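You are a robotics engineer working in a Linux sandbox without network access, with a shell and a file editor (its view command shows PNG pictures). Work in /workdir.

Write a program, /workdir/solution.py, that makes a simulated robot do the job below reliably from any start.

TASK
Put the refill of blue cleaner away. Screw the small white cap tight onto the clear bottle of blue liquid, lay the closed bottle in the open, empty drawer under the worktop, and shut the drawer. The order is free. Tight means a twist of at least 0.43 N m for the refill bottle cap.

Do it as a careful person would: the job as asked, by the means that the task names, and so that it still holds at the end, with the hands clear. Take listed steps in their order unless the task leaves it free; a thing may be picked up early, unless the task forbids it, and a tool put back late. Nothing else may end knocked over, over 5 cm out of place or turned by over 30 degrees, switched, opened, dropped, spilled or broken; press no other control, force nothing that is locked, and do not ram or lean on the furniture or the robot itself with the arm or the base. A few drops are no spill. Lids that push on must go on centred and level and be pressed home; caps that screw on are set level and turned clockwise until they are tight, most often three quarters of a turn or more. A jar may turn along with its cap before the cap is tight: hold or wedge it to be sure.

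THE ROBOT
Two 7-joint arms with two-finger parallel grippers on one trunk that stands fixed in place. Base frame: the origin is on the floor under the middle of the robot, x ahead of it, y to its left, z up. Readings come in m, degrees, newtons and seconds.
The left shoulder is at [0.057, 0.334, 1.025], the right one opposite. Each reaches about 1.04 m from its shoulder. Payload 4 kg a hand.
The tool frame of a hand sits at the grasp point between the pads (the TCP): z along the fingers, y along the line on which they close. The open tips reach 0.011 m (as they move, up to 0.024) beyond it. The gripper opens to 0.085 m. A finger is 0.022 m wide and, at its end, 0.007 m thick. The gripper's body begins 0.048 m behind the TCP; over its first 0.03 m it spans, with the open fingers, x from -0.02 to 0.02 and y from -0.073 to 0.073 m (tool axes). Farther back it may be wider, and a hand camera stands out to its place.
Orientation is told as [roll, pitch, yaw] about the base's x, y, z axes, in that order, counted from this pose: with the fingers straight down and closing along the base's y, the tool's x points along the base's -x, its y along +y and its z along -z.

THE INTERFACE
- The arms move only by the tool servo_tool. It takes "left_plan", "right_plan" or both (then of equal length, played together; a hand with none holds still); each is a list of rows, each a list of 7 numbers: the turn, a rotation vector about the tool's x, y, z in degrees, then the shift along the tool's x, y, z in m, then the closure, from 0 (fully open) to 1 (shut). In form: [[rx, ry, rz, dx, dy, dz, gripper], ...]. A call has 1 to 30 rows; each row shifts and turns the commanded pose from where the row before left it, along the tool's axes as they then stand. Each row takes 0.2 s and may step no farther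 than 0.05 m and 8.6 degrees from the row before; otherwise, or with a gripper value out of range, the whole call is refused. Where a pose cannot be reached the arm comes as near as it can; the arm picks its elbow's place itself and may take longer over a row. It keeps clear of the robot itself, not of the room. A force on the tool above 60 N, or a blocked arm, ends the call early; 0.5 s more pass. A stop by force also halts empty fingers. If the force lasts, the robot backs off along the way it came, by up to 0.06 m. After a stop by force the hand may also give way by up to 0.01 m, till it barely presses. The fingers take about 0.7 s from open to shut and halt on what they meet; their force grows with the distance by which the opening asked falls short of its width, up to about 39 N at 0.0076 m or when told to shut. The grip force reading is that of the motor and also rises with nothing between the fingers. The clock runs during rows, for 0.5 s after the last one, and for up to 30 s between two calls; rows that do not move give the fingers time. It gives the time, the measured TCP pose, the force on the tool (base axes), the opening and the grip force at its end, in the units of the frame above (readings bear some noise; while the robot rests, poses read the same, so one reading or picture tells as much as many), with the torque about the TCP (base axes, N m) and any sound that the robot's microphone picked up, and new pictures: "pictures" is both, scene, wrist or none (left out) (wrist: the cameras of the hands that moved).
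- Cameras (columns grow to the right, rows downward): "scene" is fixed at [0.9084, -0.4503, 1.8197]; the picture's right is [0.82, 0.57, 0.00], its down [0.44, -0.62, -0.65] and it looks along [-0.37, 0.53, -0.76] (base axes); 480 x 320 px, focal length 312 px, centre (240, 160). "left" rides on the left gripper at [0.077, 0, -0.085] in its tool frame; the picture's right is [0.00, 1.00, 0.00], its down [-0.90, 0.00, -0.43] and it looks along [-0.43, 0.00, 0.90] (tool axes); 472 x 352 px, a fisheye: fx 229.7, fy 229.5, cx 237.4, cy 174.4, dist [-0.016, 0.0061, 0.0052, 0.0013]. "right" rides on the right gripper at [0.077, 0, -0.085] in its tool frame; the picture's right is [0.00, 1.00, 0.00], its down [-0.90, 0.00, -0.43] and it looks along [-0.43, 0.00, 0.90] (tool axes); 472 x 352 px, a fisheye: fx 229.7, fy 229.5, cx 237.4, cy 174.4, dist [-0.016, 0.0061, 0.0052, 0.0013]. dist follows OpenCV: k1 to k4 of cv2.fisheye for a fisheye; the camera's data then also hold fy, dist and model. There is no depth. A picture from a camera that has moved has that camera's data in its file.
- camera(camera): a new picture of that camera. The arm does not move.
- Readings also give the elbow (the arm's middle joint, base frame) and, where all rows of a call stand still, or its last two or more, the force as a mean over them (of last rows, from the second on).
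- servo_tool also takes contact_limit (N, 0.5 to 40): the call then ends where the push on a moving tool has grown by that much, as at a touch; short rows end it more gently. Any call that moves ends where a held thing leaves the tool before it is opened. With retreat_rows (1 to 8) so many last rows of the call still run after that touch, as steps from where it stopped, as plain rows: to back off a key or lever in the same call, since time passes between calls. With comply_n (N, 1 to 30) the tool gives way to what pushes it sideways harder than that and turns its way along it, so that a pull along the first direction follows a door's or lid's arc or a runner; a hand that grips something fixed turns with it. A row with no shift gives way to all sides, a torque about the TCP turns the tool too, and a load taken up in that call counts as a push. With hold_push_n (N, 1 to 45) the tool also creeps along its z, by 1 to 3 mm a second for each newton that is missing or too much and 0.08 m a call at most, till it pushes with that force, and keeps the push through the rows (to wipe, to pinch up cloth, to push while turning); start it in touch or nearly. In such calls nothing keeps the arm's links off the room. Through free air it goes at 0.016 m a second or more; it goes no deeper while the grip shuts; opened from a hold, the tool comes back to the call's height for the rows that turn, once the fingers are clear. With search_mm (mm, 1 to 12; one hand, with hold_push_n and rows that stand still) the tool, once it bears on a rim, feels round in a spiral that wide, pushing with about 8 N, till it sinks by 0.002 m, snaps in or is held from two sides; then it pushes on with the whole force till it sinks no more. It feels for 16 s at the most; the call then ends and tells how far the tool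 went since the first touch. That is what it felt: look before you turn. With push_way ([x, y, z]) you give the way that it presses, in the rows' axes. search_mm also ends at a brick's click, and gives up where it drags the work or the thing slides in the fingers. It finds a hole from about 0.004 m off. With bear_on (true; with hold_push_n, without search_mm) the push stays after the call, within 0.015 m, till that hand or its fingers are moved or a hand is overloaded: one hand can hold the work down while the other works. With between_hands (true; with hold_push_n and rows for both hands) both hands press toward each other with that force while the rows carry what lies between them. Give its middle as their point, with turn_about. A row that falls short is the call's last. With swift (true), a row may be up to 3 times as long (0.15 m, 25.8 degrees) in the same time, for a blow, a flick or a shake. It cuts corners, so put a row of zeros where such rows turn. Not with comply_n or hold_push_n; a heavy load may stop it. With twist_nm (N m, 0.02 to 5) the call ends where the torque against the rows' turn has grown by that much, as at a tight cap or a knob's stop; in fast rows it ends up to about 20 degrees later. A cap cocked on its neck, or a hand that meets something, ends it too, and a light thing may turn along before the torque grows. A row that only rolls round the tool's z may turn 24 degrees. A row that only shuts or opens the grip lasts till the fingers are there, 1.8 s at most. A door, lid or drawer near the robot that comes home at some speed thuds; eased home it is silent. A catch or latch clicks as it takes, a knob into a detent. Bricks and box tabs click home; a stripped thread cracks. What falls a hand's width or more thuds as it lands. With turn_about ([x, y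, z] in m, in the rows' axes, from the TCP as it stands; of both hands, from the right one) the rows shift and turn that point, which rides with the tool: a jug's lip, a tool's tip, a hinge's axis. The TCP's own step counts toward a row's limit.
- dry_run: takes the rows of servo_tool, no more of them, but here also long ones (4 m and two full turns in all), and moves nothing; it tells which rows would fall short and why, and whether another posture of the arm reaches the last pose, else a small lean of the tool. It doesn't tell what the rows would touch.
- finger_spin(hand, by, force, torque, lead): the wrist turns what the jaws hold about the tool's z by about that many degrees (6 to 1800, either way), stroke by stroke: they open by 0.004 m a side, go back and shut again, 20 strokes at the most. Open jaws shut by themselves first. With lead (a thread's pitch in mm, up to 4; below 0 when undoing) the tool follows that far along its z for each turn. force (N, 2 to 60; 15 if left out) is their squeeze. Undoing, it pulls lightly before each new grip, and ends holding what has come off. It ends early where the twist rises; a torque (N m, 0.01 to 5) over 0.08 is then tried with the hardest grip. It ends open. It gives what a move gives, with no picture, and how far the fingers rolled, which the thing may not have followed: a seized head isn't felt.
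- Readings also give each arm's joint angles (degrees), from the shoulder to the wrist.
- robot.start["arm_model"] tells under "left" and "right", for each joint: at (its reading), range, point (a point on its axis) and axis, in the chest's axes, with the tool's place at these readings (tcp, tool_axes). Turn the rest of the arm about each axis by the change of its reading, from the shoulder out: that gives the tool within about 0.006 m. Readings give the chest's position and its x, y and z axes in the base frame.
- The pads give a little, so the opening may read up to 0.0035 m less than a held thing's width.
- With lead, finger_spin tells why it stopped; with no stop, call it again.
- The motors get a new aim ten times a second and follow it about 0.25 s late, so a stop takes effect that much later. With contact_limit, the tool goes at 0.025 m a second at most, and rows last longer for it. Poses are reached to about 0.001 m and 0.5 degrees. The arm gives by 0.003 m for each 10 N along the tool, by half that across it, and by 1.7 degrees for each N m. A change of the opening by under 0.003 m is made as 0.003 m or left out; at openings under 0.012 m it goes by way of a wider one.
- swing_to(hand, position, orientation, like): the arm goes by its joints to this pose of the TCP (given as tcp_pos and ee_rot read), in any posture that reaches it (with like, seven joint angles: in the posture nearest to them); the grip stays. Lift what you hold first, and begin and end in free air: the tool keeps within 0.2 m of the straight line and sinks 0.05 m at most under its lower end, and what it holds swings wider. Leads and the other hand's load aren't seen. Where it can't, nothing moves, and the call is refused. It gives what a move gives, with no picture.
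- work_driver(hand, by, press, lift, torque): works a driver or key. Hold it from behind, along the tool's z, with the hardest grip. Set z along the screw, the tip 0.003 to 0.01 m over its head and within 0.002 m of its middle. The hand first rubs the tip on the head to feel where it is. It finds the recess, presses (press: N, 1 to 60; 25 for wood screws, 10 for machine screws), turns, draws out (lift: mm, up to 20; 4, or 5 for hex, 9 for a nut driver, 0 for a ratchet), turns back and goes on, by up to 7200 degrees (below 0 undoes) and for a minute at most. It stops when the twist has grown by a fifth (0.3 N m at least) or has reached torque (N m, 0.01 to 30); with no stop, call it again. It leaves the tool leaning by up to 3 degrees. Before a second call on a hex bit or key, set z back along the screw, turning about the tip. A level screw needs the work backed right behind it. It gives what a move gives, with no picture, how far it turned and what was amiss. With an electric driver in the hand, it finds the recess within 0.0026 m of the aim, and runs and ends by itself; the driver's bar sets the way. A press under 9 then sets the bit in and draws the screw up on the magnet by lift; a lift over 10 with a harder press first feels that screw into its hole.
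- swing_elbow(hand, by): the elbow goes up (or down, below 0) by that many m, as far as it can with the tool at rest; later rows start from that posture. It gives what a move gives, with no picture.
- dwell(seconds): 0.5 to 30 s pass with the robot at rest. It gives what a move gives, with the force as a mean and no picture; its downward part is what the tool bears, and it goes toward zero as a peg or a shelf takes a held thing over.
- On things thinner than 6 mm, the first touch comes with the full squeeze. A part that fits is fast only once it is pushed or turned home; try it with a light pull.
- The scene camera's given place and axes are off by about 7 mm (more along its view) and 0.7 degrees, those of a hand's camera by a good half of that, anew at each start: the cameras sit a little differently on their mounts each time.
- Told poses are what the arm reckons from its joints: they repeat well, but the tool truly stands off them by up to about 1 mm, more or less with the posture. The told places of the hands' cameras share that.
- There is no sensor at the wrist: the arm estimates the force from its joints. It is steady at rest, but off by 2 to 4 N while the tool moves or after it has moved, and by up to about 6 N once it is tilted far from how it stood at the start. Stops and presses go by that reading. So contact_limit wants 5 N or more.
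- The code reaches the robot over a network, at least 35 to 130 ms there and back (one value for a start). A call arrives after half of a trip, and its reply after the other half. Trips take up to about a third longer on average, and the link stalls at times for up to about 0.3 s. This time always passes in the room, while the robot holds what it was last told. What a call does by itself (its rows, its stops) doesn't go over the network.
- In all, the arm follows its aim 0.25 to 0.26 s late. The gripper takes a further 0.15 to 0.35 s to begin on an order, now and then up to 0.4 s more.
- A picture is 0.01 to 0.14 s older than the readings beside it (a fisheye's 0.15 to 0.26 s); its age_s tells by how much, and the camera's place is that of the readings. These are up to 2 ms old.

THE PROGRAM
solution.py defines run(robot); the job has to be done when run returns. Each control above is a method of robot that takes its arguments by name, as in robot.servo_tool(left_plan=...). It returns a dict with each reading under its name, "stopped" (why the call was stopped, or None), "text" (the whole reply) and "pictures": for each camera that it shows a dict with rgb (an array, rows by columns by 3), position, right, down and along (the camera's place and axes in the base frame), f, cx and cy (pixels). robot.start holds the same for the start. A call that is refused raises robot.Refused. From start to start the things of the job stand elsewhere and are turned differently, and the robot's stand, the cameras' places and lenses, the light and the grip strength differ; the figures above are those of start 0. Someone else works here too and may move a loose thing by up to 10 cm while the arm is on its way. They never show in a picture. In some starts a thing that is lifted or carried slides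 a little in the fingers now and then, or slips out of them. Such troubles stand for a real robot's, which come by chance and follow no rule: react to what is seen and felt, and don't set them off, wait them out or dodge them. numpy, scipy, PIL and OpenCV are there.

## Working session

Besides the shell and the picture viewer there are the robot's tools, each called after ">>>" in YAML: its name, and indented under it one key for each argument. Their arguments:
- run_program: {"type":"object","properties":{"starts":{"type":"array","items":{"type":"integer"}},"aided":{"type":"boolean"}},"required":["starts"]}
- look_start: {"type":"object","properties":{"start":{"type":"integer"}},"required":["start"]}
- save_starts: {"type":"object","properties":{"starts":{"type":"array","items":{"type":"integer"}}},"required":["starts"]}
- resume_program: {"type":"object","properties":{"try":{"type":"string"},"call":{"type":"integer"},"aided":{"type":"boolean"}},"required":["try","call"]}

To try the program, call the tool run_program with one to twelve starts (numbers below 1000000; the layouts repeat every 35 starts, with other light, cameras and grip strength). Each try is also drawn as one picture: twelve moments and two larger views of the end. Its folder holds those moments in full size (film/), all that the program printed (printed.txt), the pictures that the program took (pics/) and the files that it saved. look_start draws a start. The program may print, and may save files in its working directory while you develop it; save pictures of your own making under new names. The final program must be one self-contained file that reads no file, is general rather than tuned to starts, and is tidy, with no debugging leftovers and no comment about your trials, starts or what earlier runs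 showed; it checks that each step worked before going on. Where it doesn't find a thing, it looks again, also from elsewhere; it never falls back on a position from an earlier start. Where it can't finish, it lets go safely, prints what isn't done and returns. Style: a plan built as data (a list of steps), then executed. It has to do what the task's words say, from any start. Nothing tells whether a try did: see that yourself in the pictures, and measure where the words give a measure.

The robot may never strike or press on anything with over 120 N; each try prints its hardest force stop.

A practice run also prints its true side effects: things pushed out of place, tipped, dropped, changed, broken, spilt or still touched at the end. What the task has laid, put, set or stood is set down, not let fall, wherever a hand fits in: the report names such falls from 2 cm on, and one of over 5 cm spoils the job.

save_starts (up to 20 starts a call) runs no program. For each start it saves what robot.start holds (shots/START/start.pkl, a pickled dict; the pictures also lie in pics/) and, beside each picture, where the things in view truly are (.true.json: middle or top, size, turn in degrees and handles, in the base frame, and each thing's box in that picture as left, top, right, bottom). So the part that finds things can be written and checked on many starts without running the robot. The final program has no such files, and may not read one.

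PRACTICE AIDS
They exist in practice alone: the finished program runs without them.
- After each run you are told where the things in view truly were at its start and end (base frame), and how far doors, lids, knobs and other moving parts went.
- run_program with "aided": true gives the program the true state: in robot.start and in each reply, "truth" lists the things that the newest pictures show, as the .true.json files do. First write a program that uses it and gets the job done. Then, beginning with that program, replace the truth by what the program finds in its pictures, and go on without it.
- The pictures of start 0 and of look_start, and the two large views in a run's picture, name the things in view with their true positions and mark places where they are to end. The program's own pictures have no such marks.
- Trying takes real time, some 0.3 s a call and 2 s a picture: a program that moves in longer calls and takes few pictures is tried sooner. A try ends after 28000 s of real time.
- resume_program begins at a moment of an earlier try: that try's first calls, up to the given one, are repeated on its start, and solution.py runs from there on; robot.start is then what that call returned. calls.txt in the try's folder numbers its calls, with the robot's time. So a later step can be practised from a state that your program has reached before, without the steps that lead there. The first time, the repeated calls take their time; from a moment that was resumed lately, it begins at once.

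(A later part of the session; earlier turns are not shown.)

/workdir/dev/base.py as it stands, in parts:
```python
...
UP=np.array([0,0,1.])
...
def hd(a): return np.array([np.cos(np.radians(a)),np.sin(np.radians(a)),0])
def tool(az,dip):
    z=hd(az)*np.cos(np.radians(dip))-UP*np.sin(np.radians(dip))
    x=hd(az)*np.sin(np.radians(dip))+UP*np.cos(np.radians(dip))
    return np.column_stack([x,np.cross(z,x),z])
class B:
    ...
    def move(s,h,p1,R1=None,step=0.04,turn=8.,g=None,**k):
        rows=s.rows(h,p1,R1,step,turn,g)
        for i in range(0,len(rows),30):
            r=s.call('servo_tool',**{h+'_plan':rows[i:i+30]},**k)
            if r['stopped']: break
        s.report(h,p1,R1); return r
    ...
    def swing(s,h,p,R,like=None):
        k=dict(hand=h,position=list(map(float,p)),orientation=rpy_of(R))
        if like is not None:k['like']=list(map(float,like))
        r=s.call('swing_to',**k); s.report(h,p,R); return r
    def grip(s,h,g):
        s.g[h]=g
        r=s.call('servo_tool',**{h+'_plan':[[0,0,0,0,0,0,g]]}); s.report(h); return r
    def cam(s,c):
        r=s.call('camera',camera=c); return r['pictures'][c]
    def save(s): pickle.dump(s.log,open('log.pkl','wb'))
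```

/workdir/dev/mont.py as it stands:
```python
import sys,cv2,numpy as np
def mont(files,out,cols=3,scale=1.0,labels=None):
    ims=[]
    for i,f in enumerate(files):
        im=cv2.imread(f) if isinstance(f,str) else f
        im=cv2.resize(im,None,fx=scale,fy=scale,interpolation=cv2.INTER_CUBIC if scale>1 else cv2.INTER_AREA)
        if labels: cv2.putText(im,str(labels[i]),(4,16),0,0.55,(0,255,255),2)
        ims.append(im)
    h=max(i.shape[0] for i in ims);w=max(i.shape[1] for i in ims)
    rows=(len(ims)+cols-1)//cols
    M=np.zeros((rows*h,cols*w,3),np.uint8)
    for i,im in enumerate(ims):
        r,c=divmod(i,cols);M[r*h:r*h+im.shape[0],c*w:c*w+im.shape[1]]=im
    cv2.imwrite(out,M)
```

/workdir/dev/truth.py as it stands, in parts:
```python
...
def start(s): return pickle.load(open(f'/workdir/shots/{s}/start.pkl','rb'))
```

```bash
cd /workdir; ls -R runs/002_start1; grep -E "^(left|right) t|\{" runs/002_start1/printed.txt | cut -c1-330; cat runs/002_start1/calls.txt | cut -c1-200
```

```text
runs/002_start1:
calls.txt
film
film.png
log.pkl
pics
printed.txt
solution.py

runs/002_start1/film:
00_0s.png
01_6s.png
02_6s.png
03_17s.png
04_24s.png
05_24s.png
06_24s.png
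07_24s.png
08_34s.png
09_35s.png
10_35s.png
11_35s.png

runs/002_start1/pics:
000_left.json
000_left.png
000_right.json
000_right.png
000_scene.json
000_scene.png
003_right.json
003_right.png
005_right.json
005_right.png
007_right.json
007_right.png
010_left.json
010_left.png
012_left.json
012_left.png
014_left.json
014_left.png
017_scene.json
017_scene.png
019_right.json
019_right.png
022_right.json
022_right.png
023_scene.json
023_scene.png
[{'name': 'refill bottle', 'centre': [0.745, 0.039, 1.006], 'size': [0.074, 0.072, 0.192], 'yaw': 99.0, 'tilt': 0, 'foot_top_z': [0.91, 1.102]}, {'name': 'second sink unit drawer inside', 'top': [0.669, -0.116, 0.622], 'size': [0.36, 0.486], 'yaw': -45.0}, {'name': 'second sink unit drawer', 'centre': [0.623, -0.162, 0.643], 'ha
right t 5.8 p [ 0.5002 -0.25    1.0502] err [0.2 0.  0.2] [ 0.2 -0.1 -0.1] F [-0.5, 1.1, 0.2] T [-0.26, -0.03, 0.0] w 0.0851 0.1 q [33.4, 21.0, 34.3, 82.8, -11.8, 80.1, 46.3] el [0.192, -0.2508, 1.416] stop None
right t 7.2 p [ 0.4995 -0.2507  1.0498] err [-0.5 -0.7 -0.2] [-0.1  0.2  0.1] F [2.1, 0.3, 0.5] T [-0.09, 0.29, 0.2] w 0.0851 0.0 q [28.3, 9.3, 32.7, 100.5, -23.1, 59.7, 58.0] el [0.1262, -0.3019, 1.44] stop None
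right t 8.9 p [ 0.45   -0.299   1.2003] err [0.  1.  0.3] [ 0.1 -0.  -0.2] F [2.8, 2.4, 0.3] T [-0.34, 0.26, 0.18] w 0.0851 0.0 q [22.2, -7.0, 36.4, 93.7, -26.6, 74.6, 63.1] el [0.018, -0.3541, 1.443] stop None
left t 16.7 p [0.4995 0.1996 1.2504] err [-0.5 -0.4  0.4] [ 0.2 -0.1  0.1] F [0.4, -2.1, 0.3] T [0.26, -0.05, 0.2] w 0.0851 0.2 q [26.8, 11.6, 15.8, 57.8, -5.1, 96.3, 7.1] el [0.139, 0.2961, 1.437] stop None
left t 19.5 p [0.6042 0.1501 1.0673] err [ 1.2  0.1 -0.7] [-0.  -0.2 -0.2] F [2.0, -0.3, 1.2] T [-0.05, 0.46, 0.14] w 0.0851 0.0 q [27.9, 38.7, 24.2, 48.7, -15.0, 95.0, -55.2] el [0.2971, 0.2108, 1.3512] stop None
left t 20.8 p [0.6029 0.1495 0.9786] err [-0.1 -0.5  0.6] [-0.1 -0.2 -0.1] F [2.3, -0.7, 1.6] T [-0.06, 0.52, 0.12] w 0.0851 0.0 q [29.4, 39.7, 23.2, 63.5, -15.0, 79.6, -53.5] el [0.299, 0.202, 1.347] stop None
left t 23.8 p [0.6015 0.1502 1.1673] err [ -1.5   0.2 -50.7] [-0.3  0.6  0.1] F [1.6, -1.7, 0.1] T [0.06, 0.39, 0.23] w 0.0851 0.1 q [18.5, 43.6, 0.1, 18.5, 0.4, 117.4, -63.1] el [0.337, 0.2432, 1.33] stop None
right t 28.8 p [ 0.5693 -0.0562  1.0499] err [ 0.1  0.1 -0.1] [ 0.  -0.1  0. ] F [4.2, -0.1, -0.3] T [-0.09, 0.11, 0.61] w 0.0851 0.0 q [65.6, 47.7, 54.5, 141.4, -174.8, 87.6, 142.6] el [0.1968, -0.0471, 1.3039] stop None
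right t 34.4 p [ 0.6272 -0.023   1.0182] err [-29.9 -14.3  18.2] [-0.8 -0.4 -0. ] F [4.9, 0.4, 2.3] T [-0.47, 0.43, 0.5] w 0.0851 0.0 q [65.3, 126.1, 132.9, 129.4, -175.5, 79.7, 35.6] el [0.2159, -0.0309, 0.7728] stop None
{'stopped': None, 'text': 'right hand would fall short: row 1 (row 1: the arm is stretched; short by 0.101 m and 0.0 degrees; no clear posture reaches the last pose from here)', 'right hand would fall short': 'row 1 (row 1: the arm is stretched; short by 0.101 m and 0.0 degrees; no clear posture reaches the last pose from here)'
1 5.8 s swing_to
2 5.9 s camera
3 7.2 s servo_tool
4 7.3 s camera
5 8.9 s servo_tool
6 9.0 s camera
7 16.7 s swing_to
8 16.8 s camera
9 19.5 s servo_tool
10 19.6 s camera
11 20.8 s servo_tool
12 20.9 s camera
13 23.8 s servo_tool
14 23.9 s camera
15 28.8 s servo_tool
16 28.9 s camera
17 34.4 s servo_tool
18 34.5 s camera
19 34.6 s camera
20 34.7 s dry_run
```

View /workdir/runs/002_start1/film.png

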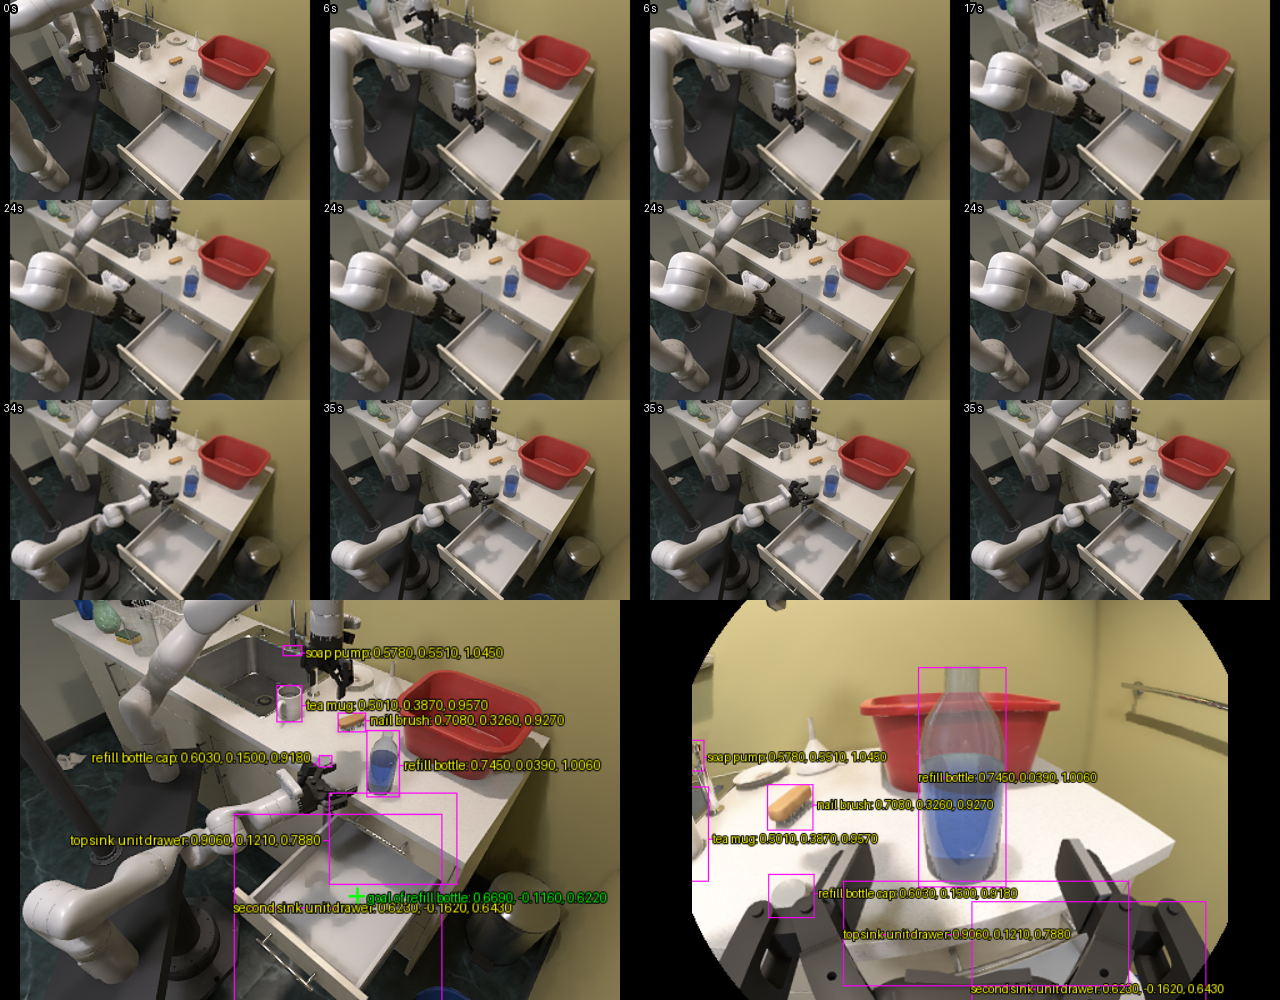

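```bash
cd /workdir; python3 -c "
import sys;sys.path.insert(0,'dev')
from mont import mont
import glob
fs=[f for f in sorted(glob.glob('runs/002_start1/pics/*.png')) if 'scene' not in f and '000' not in f]
mont(fs,'dev/m1.png',3,1,[f[-13:-4] for f in fs])
"; sed -n 2,30p runs/002_start1/printed.txt | cut -c1-200
```

```text
right t 5.8 p [ 0.5002 -0.25    1.0502] err [0.2 0.  0.2] [ 0.2 -0.1 -0.1] F [-0.5, 1.1, 0.2] T [-0.26, -0.03, 0.0] w 0.0851 0.1 q [33.4, 21.0, 34.3, 82.8, -11.8, 80.1, 46.3] el [0.192, -0.2508, 1.416
time_s: 5.8
left_tcp_pos: [0.3499, 0.1386, 1.213]
left_ee_rot: [0.0, 0.0, 0.0]
left_ft_force: [0.2, -1.3, 1.2]
left_torque: [-0.05, 0.1, -0.01]
left_width: 0.0851
left_finger_force: 0.0
left_joint angles: [22.4, 6.4, -12.9, 69.2, 1.5, 104.6, 145.2]
left_elbow: [0.104, 0.318, 1.4429]
right_tcp_pos: [0.5002, -0.25, 1.0502]
right_ee_rot: [-0.2, -0.1, -134.9]
right_ft_force: [-0.5, 1.1, 0.2]
right_torque: [-0.26, -0.03, 0.0]
right_width: 0.0851
right_finger_force: 0.1
right_joint angles: [33.4, 21.0, 34.3, 82.8, -11.8, 80.1, 46.3]
right_elbow: [0.192, -0.2508, 1.416]
chest position: [0.0002, 0.0001, 1.0249]
chest axes: [[1.0, 0.0, 0.0], [0.0, 1.0, 0.0], [0.0, 0.0, 1.0]]
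taken dict_keys(['stopped', 'text', 'taken', 'truth', 'pictures'])
right t 7.2 p [ 0.4995 -0.2507  1.0498] err [-0.5 -0.7 -0.2] [-0.1  0.2  0.1] F [2.1, 0.3, 0.5] T [-0.09, 0.29, 0.2] w 0.0851 0.0 q [28.3, 9.3, 32.7, 100.5, -23.1, 59.7, 58.0] el [0.1262, -0.3019, 1.4
right t 8.9 p [ 0.45   -0.299   1.2003] err [0.  1.  0.3] [ 0.1 -0.  -0.2] F [2.8, 2.4, 0.3] T [-0.34, 0.26, 0.18] w 0.0851 0.0 q [22.2, -7.0, 36.4, 93.7, -26.6, 74.6, 63.1] el [0.018, -0.3541, 1.443]
left t 16.7 p [0.4995 0.1996 1.2504] err [-0.5 -0.4  0.4] [ 0.2 -0.1  0.1] F [0.4, -2.1, 0.3] T [0.26, -0.05, 0.2] w 0.0851 0.2 q [26.8, 11.6, 15.8, 57.8, -5.1, 96.3, 7.1] el [0.139, 0.2961, 1.437] st
left t 19.5 p [0.6042 0.1501 1.0673] err [ 1.2  0.1 -0.7] [-0.  -0.2 -0.2] F [2.0, -0.3, 1.2] T [-0.05, 0.46, 0.14] w 0.0851 0.0 q [27.9, 38.7, 24.2, 48.7, -15.0, 95.0, -55.2] el [0.2971, 0.2108, 1.35
left t 20.8 p [0.6029 0.1495 0.9786] err [-0.1 -0.5  0.6] [-0.1 -0.2 -0.1] F [2.3, -0.7, 1.6] T [-0.06, 0.52, 0.12] w 0.0851 0.0 q [29.4, 39.7, 23.2, 63.5, -15.0, 79.6, -53.5] el [0.299, 0.202, 1.347]
left t 23.8 p [0.6015 0.1502 1.1673] err [ -1.5   0.2 -50.7] [-0.3  0.6  0.1] F [1.6, -1.7, 0.1] T [0.06, 0.39, 0.23] w 0.0851 0.1 q [18.5, 43.6, 0.1, 18.5, 0.4, 117.4, -63.1] el [0.337, 0.2432, 1.33]
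right t 28.8 p [ 0.5693 -0.0562  1.0499] err [ 0.1  0.1 -0.1] [ 0.  -0.1  0. ] F [4.2, -0.1, -0.3] T [-0.09, 0.11, 0.61] w 0.0851 0.0 q [65.6, 47.7, 54.5, 141.4, -174.8, 87.6, 142.6] el [0.1968, -0.04
time_s: 28.8
```

View /workdir/dev/m1.png

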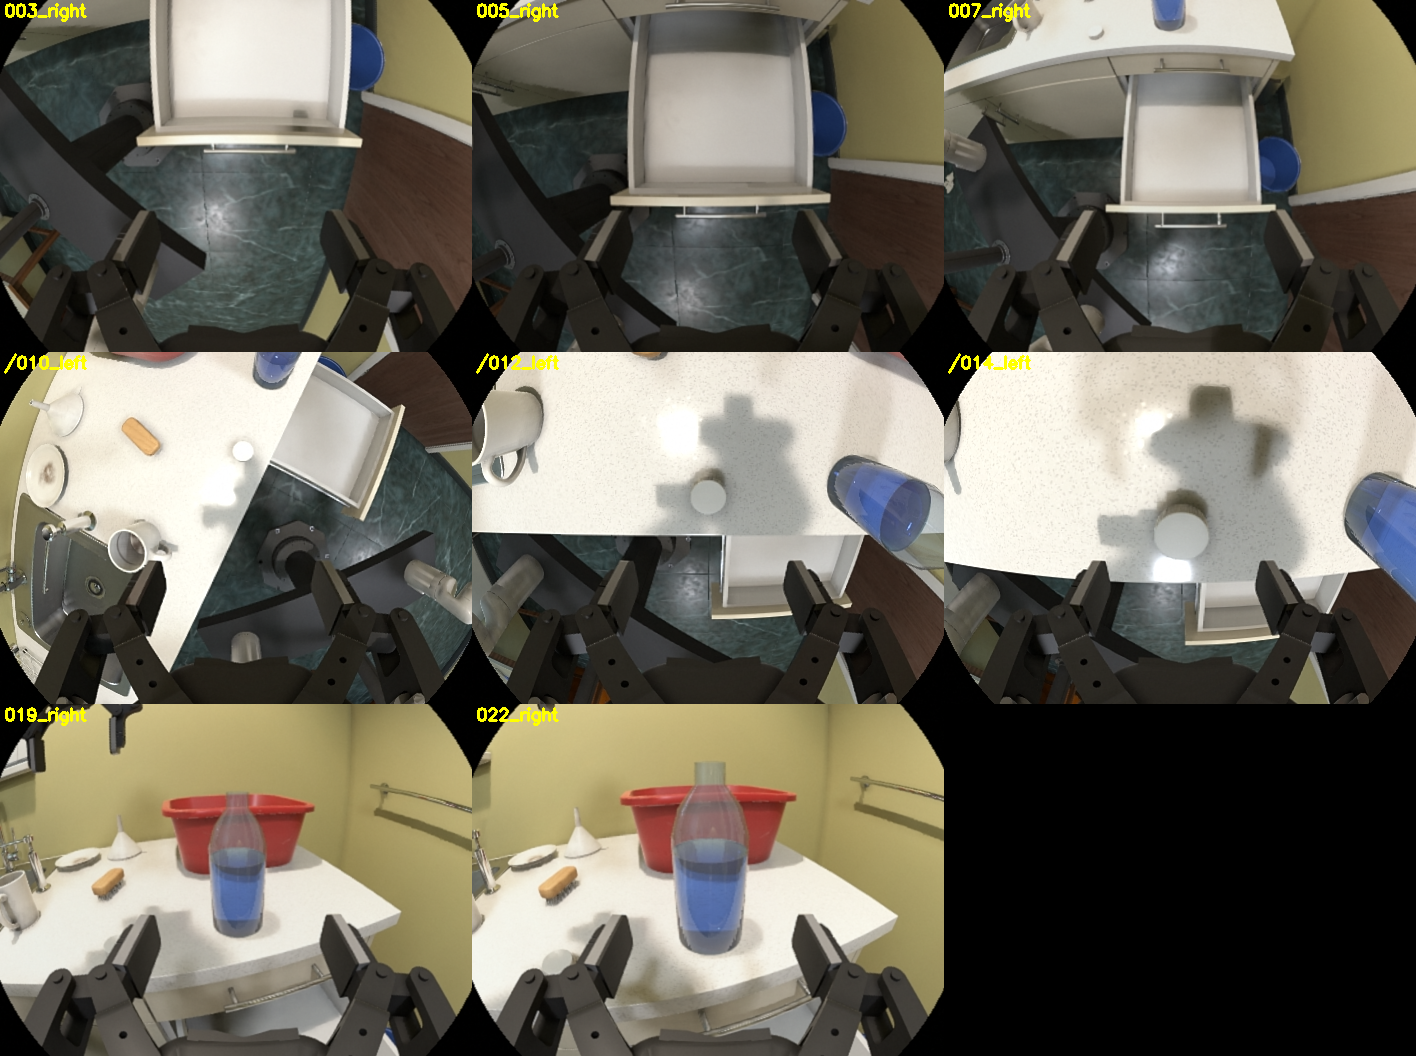

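```bash
cd /workdir; cat >> dev/base.py <<'E'
class Kin:
    def __init__(s,start,h):
        m=start['arm_model'][h]; s.h=h
        c=np.array(start['chest position']); A=np.array(start['chest axes']).T
        s.q0=np.radians(m['at']); s.lim=np.radians(m['range'])
        s.pt=np.array(m['point'])@A.T+c; ax=np.array(m['axis'])@A.T; s.ax=ax/np.linalg.norm(ax,axis=1)[:,None]
        s.tcp=A@np.array(m['tcp'])+c; s.R=Rot.from_matrix(A@np.array(m['tool_axes']).T).as_matrix()
        s.sh=np.array([s.pt[0][0],s.pt[0][1],s.pt[1][2]])
    def fk(s,q):
        R=np.eye(3);t=np.zeros(3);P=[];A=[]
        for i in range(7):
            p=R@s.pt[i]+t;a=R@s.ax[i];P.append(p);A.append(a)
            D=Rot.from_rotvec(a*(q[i]-s.q0[i])).as_matrix()
            R=D@R;t=D@(t-p)+p
        return R@s.tcp+t,R@s.R,np.array(P),np.array(A)
    def ik(s,p,R,q,fix3=True):
        q=np.array(q,float)
        for it in range(100):
            pp,RR,P,A=s.fk(q)
            e=np.r_[p-pp,0.3*Rot.from_matrix(R@RR.T).as_rotvec()]
            if np.linalg.norm(e)<2e-4: return q,True
            J=np.vstack([np.cross(A,pp-P).T,0.3*A.T])
            if fix3: J[:,2]=0
            dq=J.T@np.linalg.solve(J@J.T+1e-4*np.eye(6),e)
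            q=np.clip(q+dq*min(1,0.3/np.abs(dq).max()),s.lim[:,0],s.lim[:,1])
        return q,False
    def posture(s,p,R):
        p=np.array(p); w=p-0.3095*R[:,2]-s.sh
        az=np.arctan2(w[1],w[0]); sg=s.ax[0][2]
        d=np.linalg.norm(w); a,b=0.4208,0.3143
        q4=np.arccos(np.clip((d*d-a*a-b*b)/(2*a*b),-1,0.99)); q2=np.arctan2(np.hypot(w[0],w[1]),w[2])-np.arctan2(b*np.sin(q4),a+b*np.cos(q4))
        o=hd(np.degrees(az))
        q6=np.arctan2(R[:,2]@o,R[2,2])%(2*np.pi)-q2-q4
        side=np.cross(UP,o)
        q7=sg*np.arctan2(R[:,0]@side,R[:,0]@np.cross(R[:,2],side))
        q,ok=s.ik(p,R,[sg*az,q2,0,q4,0,q6,q7])
        return np.degrees(q),ok
def cn(n,u,z): return np.array([(n+u)/2**.5,(n-u)/2**.5,z])
E
cat > dev/t1.py <<'E'
import sys;sys.path.insert(0,'dev')
from base import *;from truth import *
np.set_printoptions(precision=1,suppress=True,linewidth=150)
st=start(1);L=Kin(st,'left');Rk=Kin(st,'right')
print(L.fk(np.radians([18.5, 43.6, 0.1, 18.5, 0.4, 117.4, -63.1]))[0]*1000,Rk.fk(np.radians([65.3, 126.1, 132.9, 129.4, -175.5, 79.7, 35.6]))[0]*1000)
for b in [(0.745,0.039),(0.992,0.053),(0.53,0.221),(0.713,0.02),(0.863,-0.132)]:
    az=np.degrees(np.arctan2(b[1]+0.33,b[0]-0.06))
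    for back in (0.14,0): print(b,back,Rk.posture(np.array([*b,1.0])-back*hd(az),tool(az,0)))
print('spot');print(Rk.posture(cn(.56,.25,1.),tool(45,0)))
for sp in [(.56,.25),(.61,.25),(.61,.28)]:
  for z in (1.1,1.15,1.18,1.2):print(sp,z,L.posture(cn(*sp,z),tool(-15,90)))
print('lay');print(Rk.posture(cn(.31,.555,1.),tool(45,90)),Rk.posture(cn(.31,.555,.66),tool(45,90)))
for dip in (60,45,30,20):
  print('push',dip)
  for n in (0.03,0.1,0.2,0.3,0.4,0.49):
    q,ok=Rk.posture(cn(n,.555,.69),tool(45,dip));print(n,q,ok,Rk.fk(np.radians(q))[2][3]*100)
E
python3 dev/t1.py
```

```text
[ 601.8  150.  1167.1] [ 627.5  -23.  1018.7]
(0.745, 0.039) 0.14 (array([ 28.1,  46.7,   0. , 129.3,   0.2, -85.9,  -0. ]), True)
(0.745, 0.039) 0 (array([ 28.2,  52.1,   0. , 102.2,   0.2, -64.3,  -0.1]), True)
(0.992, 0.053) 0.14 (array([ 22.2,  58.7,   0. ,  82.2,   0.2, -50.8,  -0.1]), True)
(0.992, 0.053) 0 (array([ 22.2,  76.4,   0. ,  36.8,   0.3, -23.2,  -0.2]), True)
(0.53, 0.221) 0.14 (array([ 49.3,  46.8,   0. , 139.1,   0.3, -95.9,   0. ]), True)
(0.53, 0.221) 0 (array([ 49.4,  49.3,   0. , 113. ,   0.2, -72.3,  -0.1]), True)
(0.713, 0.02) 0.14 (array([ 28. ,  46.6,   0. , 136.1,   0.2, -92.6,   0. ]), True)
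(0.713, 0.02) 0 (array([ 28. ,  50.1,   0. , 109.7,   0.2, -69.8,  -0.1]), True)
(0.863, -0.132) 0.14 (array([ 13.7,  47.8,   0. , 120.1,   0.2, -78. ,  -0. ]), True)
(0.863, -0.132) 0 (array([ 13.7,  55.4,   0. ,  91.6,   0.2, -57. ,  -0.1]), True)
spot
(array([ 48.2,  50.6,   0. , 107.6,  -3.4, -68.2,   1.3]), True)
(0.56, 0.25) 1.1 (array([12.1, 30. ,  0. , 56.2,  0. , 93.7,  2.9]), True)
(0.56, 0.25) 1.15 (array([ 12.1,  31.4,   0. ,  44.7,   0. , 103.9,   2.9]), True)
(0.56, 0.25) 1.18 (array([ 12.1,  33.3,   0. ,  35.6,   0. , 111.1,   2.9]), True)
(0.56, 0.25) 1.2 (array([ 12.1,  35.4,   0. ,  27.8,   0. , 116.8,   2.9]), True)
(0.61, 0.25) 1.1 (array([ 7.7, 35. ,  0. , 47.7,  0. , 97.3,  7.3]), True)
(0.61, 0.25) 1.15 (array([  7.7,  37.3,   0. ,  34.1,   0. , 108.5,   7.3]), True)
(0.61, 0.25) 1.18 (array([  7.7,  40.7,   0. ,  21.6,   0. , 117. ,   7.3]), False)
(0.61, 0.25) 1.2 (array([  7.7,  47.8,   0. ,   2. ,  -0. , 117. ,   7.3]), False)
(0.61, 0.28) 1.1 (array([  9.5,  39.7,   0. ,  39.1,   0. , 101.2,   5.5]), True)
(0.61, 0.28) 1.15 (array([  9.5,  43.9,   0. ,  21.4,   0. , 114.7,   5.5]), True)
(0.61, 0.28) 1.18 (array([  9.5,  52.3,   0. ,   2. ,  -0. , 117. ,   5.5]), False)
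(0.61, 0.28) 1.2 (array([  9.5,  55.2,   0. ,   2. ,  -0. , 117. ,   5.5]), False)
lay
(array([15.7, 38.5,  0. , 59.6,  0. , 81.9, 29.3]), True) (array([15.7, 63.3,  0. , 77.8,  0. , 38.9, 29.3]), True)
push 60
0.03 [-31.9  54.8   0.  135.6  61.2 -33.8  18.5] True [ 34.9 -51.6 126.7]
0.1 [-19.2  54.2   0.  131.4  56.3 -32.8   9.3] True [ 38.1 -44.8 127.1]
0.2 [ -5.   54.1   0.  121.3  56.7 -27.3  -7.6] True [ 39.9 -36.5 127.1]
0.3 [  5.1  56.1   0.  107.7  68.6 -20.1 -31.4] True [ 40.8 -30.4 126. ]
0.4 [ 12.3  60.3   0.   90.8 -79.5  16.  108.2] True [ 41.9 -25.8 123.3]
0.49 [ 16.9  66.5   0.   71.7 -43.6  20.   66.6] True [ 43.1 -22.3 119.2]
push 45
0.03 [-44.8  64.4   0.  134.2  72.2 -47.9  25.4] True [ 32.5 -60.1 120.7]
0.1 [-30.8  63.9   0.  132.6  61.8 -51.   20.7] True [ 38.2 -52.8 121. ]
0.2 [-13.6  62.4   0.  125.8  52.4 -49.6   9.2] True [ 42.1 -42.3 122. ]
0.3 [ -0.9  62.    0.  114.7  48.5 -42.7  -3.6] True [ 43.1 -34.1 122.3]
0.4 [  8.   63.8   0.  100.   51.  -33.2 -17.9] True [ 43.5 -28.3 121.1]
0.49 [ 13.7  67.7   0.   83.7  62.5 -24.4 -37. ] True [ 43.9 -24.3 118.5]
push 30
0.03 [-54.8  75.    0.  128.1  86.  -58.8  26.8] True [ 29.  -66.5 113.4]
0.1 [-40.6  75.2   0.  128.5  73.1 -64.5  26.4] True [ 36.6 -59.9 113.2]
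0.2 [-21.5  73.7   0.  124.6  58.6 -68.5  18. ] True [ 43.4 -48.3 114.3]
0.3 [ -6.6  71.8   0.  115.9  48.5 -65.    6.7] True [ 45.7 -38.1 115.6]
0.4 [  4.   71.6   0.  103.4  43.1 -56.2  -4. ] True [ 45.9 -30.8 115.8]
0.49 [ 10.8  73.5   0.   88.9  42.5 -46.1 -13.6] True [ 45.7 -26.  114.4]
push 20
0.03 [-59.3  82.1   0.  122.1 -85.5  65.9 175. ] False [ 26.8 -69.1 108.3]
0.1 [-45.2  82.7   0.  123.3  81.1 -72.   27.5] True [ 35.  -63.  107.8]
0.2 [-25.5  81.6   0.  120.8  64.7 -78.6  21.4] True [ 43.3 -51.4 108.7]
0.3 [ -9.6  79.4   0.  113.5  51.6 -77.7  10.7] True [ 46.7 -40.4 110.2]
0.4 [  1.9  78.3   0.  102.1  43.  -70.3   0.3] True [ 47.2 -32.2 111. ]
0.49 [  9.3  79.3   0.   88.6  39.2 -60.3  -8.1] True [ 46.9 -26.9 110.3]
```

```bash
cd /workdir; cat >> dev/base.py <<'E'
def go(b,K,h,p,R):
    q,ok=K[h].posture(p,R); print('posture',np.round(q),ok)
    return b.swing(h,p,R,q)
def tr(r,name):
    for t in r.get('truth',[]):
        if t['name']==name: return t
def show(b,tag=''):
    r=b.r.camera(camera='scene') if tag.startswith('!') else b.log[-1][2]
    print(tag,[ (t['name'],t['centre'],t['size'],t['yaw'],t['tilt']) for t in r.get('truth',[]) if 'refill' in t['name']])
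E
cat > dev/e2.py <<'E'
def run(robot):
    b=B(robot); K={h:Kin(robot.start,h) for h in('left','right')}
    bot=np.array(tr(robot.start,'refill bottle')['centre']); cap=np.array(tr(robot.start,'refill bottle cap')['centre'])
    try:
        az=np.degrees(np.arctan2(bot[1]+0.33,bot[0]-0.06)); g=np.array([bot[0],bot[1],1.0])
        go(b,K,'right',g-hd(az)*0.14+[0,0,0.03],tool(az,0)); b.cam('right')
        a=np.degrees(np.arctan2(*(cap-bot)[1::-1]))
        a=70
        go(b,K,'left',cap+[0,0,0.2],tool(a,90)); b.cam('left'); show(b)
        b.move('left',cap+[0,0,0.06],tool(a,90),g=0.3); b.cam('left'); show(b)
        b.move('left',[cap[0],cap[1],0.91+0.025],tool(a,90),step=0.015)
        b.grip('left',1.); b.cam('left'); show(b)
        b.move('left',cap+[0,0,0.05],tool(a,90),step=0.015); b.cam('left'); show(b)
        spot=cn(0.57,0.25,1.0)
        b.move('left',spot+[-0.02,0.06,0.16],tool(-15,90)); b.cam('left'); show(b)
        b.move('right',g-hd(az)*0.08,tool(az,0),step=0.02); b.cam('right');show(b)
        b.move('right',g+hd(az)*0.003,tool(az,0),step=0.015); b.cam('right');show(b)
        b.grip('right',1.); b.cam('right'); show(b)
        b.move('right',g+hd(az)*0.003+[0,0,0.015],tool(az,0),step=0.005); b.cam('right');show(b)
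        b.move('right',spot+[0,0,0.015],tool(48,0),step=0.015); b.cam('right');show(b)
        r=b.move('right',spot+[0,0,-0.006],tool(48,0),step=0.002,contact_limit=6); print(r['text']); b.cam('right');show(b)
        b.cam('left'); show(b)
        B_=np.array(tr(b.log[-1][2],'refill bottle')['centre'])
        b.move('left',[B_[0],B_[1],1.102+0.05],tool(-15,90),step=0.02);b.cam('left');b.cam('right');b.cam('scene');show(b)
        b.move('left',[B_[0],B_[1],1.102+0.03],tool(-15,90),step=0.02);b.cam('left');b.cam('right');show(b)
    finally:
        b.save()
E
cat dev/base.py dev/e2.py > solution.py
cat > dev/pics.py <<'E'
import sys,glob;sys.path.insert(0,'/workdir/dev')
from mont import mont
d=sys.argv[1]; pat=sys.argv[2] if len(sys.argv)>2 else ''
a=int(sys.argv[3]) if len(sys.argv)>3 else 0; z=int(sys.argv[4]) if len(sys.argv)>4 else 99
cols=int(sys.argv[5]) if len(sys.argv)>5 else 3; sc=float(sys.argv[6]) if len(sys.argv)>6 else 1
d=glob.glob('/workdir/runs/'+d+'*')[0]
fs=[f for f in sorted(glob.glob(d+'/pics/*.png')) if pat in f.split('/')[-1] and '000_' not in f][a:z]
print(len(fs))
mont(fs,'/workdir/dev/m1.png',cols,sc,[f.split('/')[-1][:-4] for f in fs])
E
```

```text
(no output)
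```

>>> run_program:
  starts: [1]
  aided: true

```text
start 1: the program ran to its end; ended at 48 s after 33 calls; force stops 0; side effects: refill bottle is still touched; refill bottle/cap is still touched; picture: runs/003_start1/film.png
truly, at the start (base frame, m): refill bottle middle [0.745, 0.039, 1.006], turned 99.0 degrees; second sink unit drawer inside top [0.669, -0.116, 0.622], turned -45.0 degrees; second sink unit drawer middle [0.623, -0.162, 0.643], slid to 0.4 (shut 0.0, open 0.475); refill bottle cap middle [0.603, 0.15, 0.918], turned 45.0 degrees; tea mug middle [0.501, 0.387, 0.957], turned -125.0 degrees
truly, at the end (base frame, m): refill bottle middle [0.579, 0.224, 1.006], turned 121.0 degrees; second sink unit drawer inside top [0.669, -0.116, 0.622], turned -45.0 degrees; second sink unit drawer middle [0.623, -0.162, 0.643], slid to 0.4 (shut 0.0, open 0.475); refill bottle cap middle [0.578, 0.224, 1.115], turned -41.0 degrees; nail brush middle [0.708, 0.326, 0.927], turned 25.0 degrees; tea mug middle [0.501, 0.387, 0.957], turned -125.0 degrees; soap pump middle [0.578, 0.551, 1.045], slid to -0.0 (shut 0.0, open 0.013); top sink unit drawer middle [0.906, 0.121, 0.788], slid to 0.0 (shut 0.0, open 0.475); funnel middle [0.883, 0.5, 0.972], turned -45.0 degrees; saucer middle [0.757, 0.615, 0.92], turned 45.0 degrees; washing up bowl middle [1.019, 0.198, 0.985], turned -45.0 degrees
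truly, parts that move: second sink unit drawer slides from 0 (shut) to 475 (open) mm: 400 at the start, 400 to 400 on the way, 400 at the end; top sink unit drawer slides from 0 (shut) to 475 (open) mm: 0 at the start, 0 to 0 on the way, 0 at the end; soap pump slides from 0 (shut) to 13 (open) mm: -0 at the start, -0 to -0 on the way, -0 at the end
[0.302, -0.1201, 1.298] stop None
 [('refill bottle', [0.58, 0.225, 1.019], [0.074, 0.072, 0.192], 121.0, 0), ('refill bottle cap', [0.56, 0.287, 1.143], [0.039, 0.039, 0.016], -40.0, 0)]
right t 45.2 p [0.5803 0.226  1.0023] err [ 0.5 -0.3  8.3] [ 0.2  0.1 -0.1] F [4.3, 2.1, -0.4] T [-0.36, 0.39, 0.55] w 0.0611 29.3 q [41.7, 51.3, -6.2, 105.4, 2.8, -66.6, 3.8] el [0.3089, -0.116, 1.288] stop stopped in row 10 (right hand): the force on the tool changed by as much as was asked; the commanded pose now lies on the row's line, as far along as the tool got
time_s: 45.2
left_tcp_pos: [0.5597, 0.2876, 1.1602]
left_ee_rot: [0.1, 0.0, 165.2]
left_ft_force: [0.2, -1.9, 2.5]
left_torque: [0.05, 0.04, 0.09]
left_width: 0.0384
left_finger_force: 30.7
left_joint angles: [-3.2, 28.7, -17.0, 48.6, 8.2, 103.6, 5.0]
left_elbow: [0.2601, 0.347, 1.395]
right_tcp_pos: [0.5803, 0.226, 1.0023]
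right_ee_rot: [148.4, 89.9, 16.6]
right_ft_force: [4.3, 2.1, -0.4]
right_torque: [-0.36, 0.39, 0.55]
right_width: 0.0611
right_finger_force: 29.3
right_joint angles: [41.7, 51.3, -6.2, 105.4, 2.8, -66.6, 3.8]
right_elbow: [0.3089, -0.116, 1.288]
right joints allow a turn about the tool's z of: [310.0, -300.0]
chest position: [0.0002, 0.0001, 1.0249]
chest axes: [[1.0, 0.0, 0.0], [0.0, 1.0, 0.0], [0.0, 0.0, 1.0]]
stopped in row 10 (right hand): the force on the tool changed by as much as was asked; the commanded pose now lies on the row's line, as far along as the tool got
 [('refill bottle', [0.579, 0.224, 1.006], [0.074, 0.072, 0.192], 121.0, 1), ('refill bottle cap', [0.56, 0.287, 1.144], [0.039, 0.039, 0.016], -40.0, 0)]
 [('refill bottle', [0.579, 0.224, 1.006], [0.074, 0.072, 0.192], 121.0, 1), ('refill bottle cap', [0.56, 0.287, 1.143], [0.039, 0.039, 0.016], -40.0, 0)]
left t 46.9 p [0.5792 0.2244 1.1518] err [ 0.2  0.4 -0.2] [ 0.  -0.  -0.2] F [1.3, 0.1, 0.7] T [-0.09, 0.08, 0.15] w 0.0384 30.5 q [5.0, 33.5, -16.5, 41.9, 9.4, 105.5, -1.5] el [0.29, 0.3159, 1.377] stop None
 [('refill bottle', [0.579, 0.224, 1.006], [0.074, 0.072, 0.192], 121.0, 1), ('refill bottle cap', [0.579, 0.224, 1.135], [0.039, 0.039, 0.016], -40.0, 0)]
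left t 48.0 p [0.5791 0.224  1.1323] err [0.1 0.  0.3] [-0.1  0.1  0.4] F [1.2, 1.1, 1.2] T [-0.29, 0.18, 0.13] w 0.0384 30.1 q [4.2, 32.6, -16.8, 47.2, 9.1, 101.0, -1.3] el [0.285, 0.319, 1.38] stop None
 [('refill bottle', [0.579, 0.224, 1.006], [0.074, 0.072, 0.192], 121.0, 1), ('refill bottle cap', [0.578, 0.224, 1.115], [0.039, 0.039, 0.016], -41.0, 0)]
```

```bash
cd /workdir; grep -E "^(left|right) t|^ \[|posture" runs/003_start1/printed.txt | cut -c1-260; python3 dev/pics.py 003 right 0 12; cp dev/m1.png dev/m2.png; python3 dev/pics.py 003 left 0 12; cat runs/003_start1/calls.txt | tail -8
```

```text
posture [ 28.  41.   0. 129.   0. -81.  -0.] True
right t 10.0 p [ 0.622  -0.0273  1.0297] err [ 0.3  0.1 -0.3] [ 0.3 -0.2 -0.2] F [5.5, 0.3, 0.4] T [-0.28, -0.02, 0.68] w 0.0851 0.1 q [27.5, 41.3, -0.5, 129.3, 0.7, -80.4, 0.5] el [0.309, -0.2068, 1.341] stop None
posture [ 18.  39.   0.  36.   0. 104. -88.] True
left t 22.6 p [0.6028 0.1501 1.1177] err [-0.2  0.1 -0.3] [-0.  -0.1 -0. ] F [1.2, -1.9, 2.0] T [0.06, 0.14, 0.21] w 0.0851 0.1 q [18.4, 39.4, 0.9, 36.4, -0.7, 104.3, -87.9] el [0.3151, 0.251, 1.3499] stop None
 [('refill bottle', [0.745, 0.039, 1.006], [0.074, 0.072, 0.192], 99.0, 0), ('refill bottle cap', [0.603, 0.15, 0.918], [0.039, 0.039, 0.016], 45.0, 0)]
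left t 24.1 p [0.6033 0.1501 0.9786] err [0.3 0.1 0.6] [ 0.1 -0.1  0. ] F [-1.3, -1.1, 2.1] T [0.02, -0.18, -0.01] w 0.0592 0.1 q [17.8, 39.0, -0.6, 62.6, 0.2, 78.4, -88.4] el [0.3141, 0.254, 1.3519] stop None
 [('refill bottle', [0.745, 0.039, 1.006], [0.074, 0.072, 0.192], 99.0, 0), ('refill bottle cap', [0.603, 0.15, 0.918], [0.039, 0.039, 0.016], 45.0, 0)]
left t 25.4 p [0.603  0.1501 0.9344] err [ 0.   0.1 -0.6] [ 0.1 -0.1  0. ] F [0.8, -0.9, 1.4] T [0.01, 0.16, 0.12] w 0.0592 0.2 q [17.9, 40.7, -0.4, 67.8, 0.2, 71.5, -88.3] el [0.323, 0.2511, 1.344] stop None
left t 27.3 p [0.6033 0.15   0.935 ] err None None F [0.8, -1.0, 3.1] T [-0.08, 0.21, 0.08] w 0.0384 30.9 q [18.2, 40.7, -0.2, 67.7, 0.4, 71.6, -88.6] el [0.3219, 0.249, 1.3439] stop None
 [('refill bottle', [0.745, 0.039, 1.006], [0.074, 0.072, 0.192], 99.0, 0), ('refill bottle cap', [0.603, 0.15, 0.918], [0.039, 0.039, 0.016], 45.0, 0)]
left t 28.6 p [0.6026 0.1501 0.9673] err [-0.4  0.1 -0.7] [ 0.1  0.2 -0. ] F [0.4, -1.5, 1.0] T [-0.01, 0.07, 0.0] w 0.0384 30.4 q [18.3, 39.3, 0.0, 64.1, 0.3, 76.7, -88.4] el [0.3149, 0.251, 1.35] stop None
 [('refill bottle', [0.745, 0.039, 1.006], [0.074, 0.072, 0.192], 99.0, 0), ('refill bottle cap', [0.602, 0.15, 0.951], [0.039, 0.039, 0.016], 45.0, 0)]
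left t 31.5 p [0.5595 0.2879 1.1601] err [-0.3  1.6  0.1] [-0.2  0.1 -0.1] F [2.1, 0.1, 2.6] T [-0.21, 0.31, 0.15] w 0.0384 30.6 q [-3.4, 28.6, -17.1, 48.7, 8.1, 103.5, 5.1] el [0.2592, 0.347, 1.3951] stop None
 [('refill bottle', [0.745, 0.039, 1.006], [0.074, 0.072, 0.192], 99.0, 0), ('refill bottle cap', [0.559, 0.288, 1.144], [0.039, 0.039, 0.016], -40.0, 0)]
right t 33.0 p [6.743e-01 8.000e-04 1.000e+00] err [-0.3 -0.3  0. ] [-0.3  0.   0. ] F [3.7, 0.5, 2.8] T [-0.44, 0.45, 0.46] w 0.0851 0.1 q [27.8, 48.2, -0.6, 118.0, -0.2, -76.4, 0.4] el [0.34, -0.188, 1.3049] stop None
 [('refill bottle', [0.745, 0.039, 1.006], [0.074, 0.072, 0.192], 99.0, 0), ('refill bottle cap', [0.56, 0.287, 1.144], [0.039, 0.039, 0.016], -40.0, 0)]
right t 34.9 p [0.7479 0.0405 1.0011] err [0.3 0.1 1.1] [-0.3  0.   0. ] F [3.0, 0.4, 0.9] T [-0.28, 0.14, 0.44] w 0.0851 0.0 q [28.0, 52.3, -0.5, 101.5, -0.2, -63.8, 0.4] el [0.3561, -0.1791, 1.2821] stop None
 [('refill bottle', [0.745, 0.039, 1.006], [0.074, 0.072, 0.192], 99.0, 0), ('refill bottle cap', [0.56, 0.287, 1.144], [0.039, 0.039, 0.016], -40.0, 0)]
right t 36.9 p [0.7479 0.0406 1.0014] err None None F [4.4, 1.0, 1.0] T [-0.13, 0.15, 0.49] w 0.0616 30.8 q [27.7, 52.1, -0.6, 101.5, 0.3, -63.5, 0.2] el [0.356, -0.1799, 1.2829] stop None
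 [('refill bottle', [0.747, 0.039, 1.006], [0.074, 0.072, 0.192], 99.0, 0), ('refill bottle cap', [0.56, 0.287, 1.144], [0.039, 0.039, 0.016], -40.0, 0)]
right t 38.2 p [0.7474 0.0404 1.0138] err [-0.2 -0.  -1.2] [0.1 0.1 0.3] F [4.0, 1.3, -4.2] T [-0.3, 0.18, 0.33] w 0.0611 29.9 q [27.7, 50.7, -0.7, 101.7, 0.3, -62.5, 0.1] el [0.351, -0.184, 1.2911] stop None
 [('refill bottle', [0.746, 0.039, 1.019], [0.074, 0.072, 0.192], 99.0, 0), ('refill bottle cap', [0.56, 0.287, 1.143], [0.039, 0.039, 0.016], -40.0, 0)]
right t 42.3 p [0.5807 0.2264 1.0152] err [0.9 0.1 0.2] [-0.3  0.   0.2] F [6.0, 1.8, -3.5] T [-0.34, 0.18, 0.71] w 0.0611 28.9 q [42.0, 49.6, -6.4, 105.4, 1.7, -64.8, 3.9] el [0.302, -0.1201, 1.298] stop None
 [('refill bottle', [0.58, 0.225, 1.019], [0.074, 0.072, 0.192], 121.0, 0), ('refill bottle cap', [0.56, 0.287, 1.143], [0.039, 0.039, 0.016], -40.0, 0)]
right t 45.2 p [0.5803 0.226  1.0023] err [ 0.5 -0.3  8.3] [ 0.2  0.1 -0.1] F [4.3, 2.1, -0.4] T [-0.36, 0.39, 0.55] w 0.0611 29.3 q [41.7, 51.3, -6.2, 105.4, 2.8, -66.6, 3.8] el [0.3089, -0.116, 1.288] stop stopped in row 10 (right hand): the force on the too
 [('refill bottle', [0.579, 0.224, 1.006], [0.074, 0.072, 0.192], 121.0, 1), ('refill bottle cap', [0.56, 0.287, 1.144], [0.039, 0.039, 0.016], -40.0, 0)]
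 [('refill bottle', [0.579, 0.224, 1.006], [0.074, 0.072, 0.192], 121.0, 1), ('refill bottle cap', [0.56, 0.287, 1.143], [0.039, 0.039, 0.016], -40.0, 0)]
left t 46.9 p [0.5792 0.2244 1.1518] err [ 0.2  0.4 -0.2] [ 0.  -0.  -0.2] F [1.3, 0.1, 0.7] T [-0.09, 0.08, 0.15] w 0.0384 30.5 q [5.0, 33.5, -16.5, 41.9, 9.4, 105.5, -1.5] el [0.29, 0.3159, 1.377] stop None
 [('refill bottle', [0.579, 0.224, 1.006], [0.074, 0.072, 0.192], 121.0, 1), ('refill bottle cap', [0.579, 0.224, 1.135], [0.039, 0.039, 0.016], -40.0, 0)]
left t 48.0 p [0.5791 0.224  1.1323] err [0.1 0.  0.3] [-0.1  0.1  0.4] F [1.2, 1.1, 1.2] T [-0.29, 0.18, 0.13] w 0.0384 30.1 q [4.2, 32.6, -16.8, 47.2, 9.1, 101.0, -1.3] el [0.285, 0.319, 1.38] stop None
 [('refill bottle', [0.579, 0.224, 1.006], [0.074, 0.072, 0.192], 121.0, 1), ('refill bottle cap', [0.578, 0.224, 1.115], [0.039, 0.039, 0.016], -41.0, 0)]
9
8
26 45.4 s camera
27 46.9 s servo_tool
28 47.0 s camera
29 47.1 s camera
30 47.2 s camera
31 48.0 s servo_tool
32 48.1 s camera
33 48.2 s camera
```

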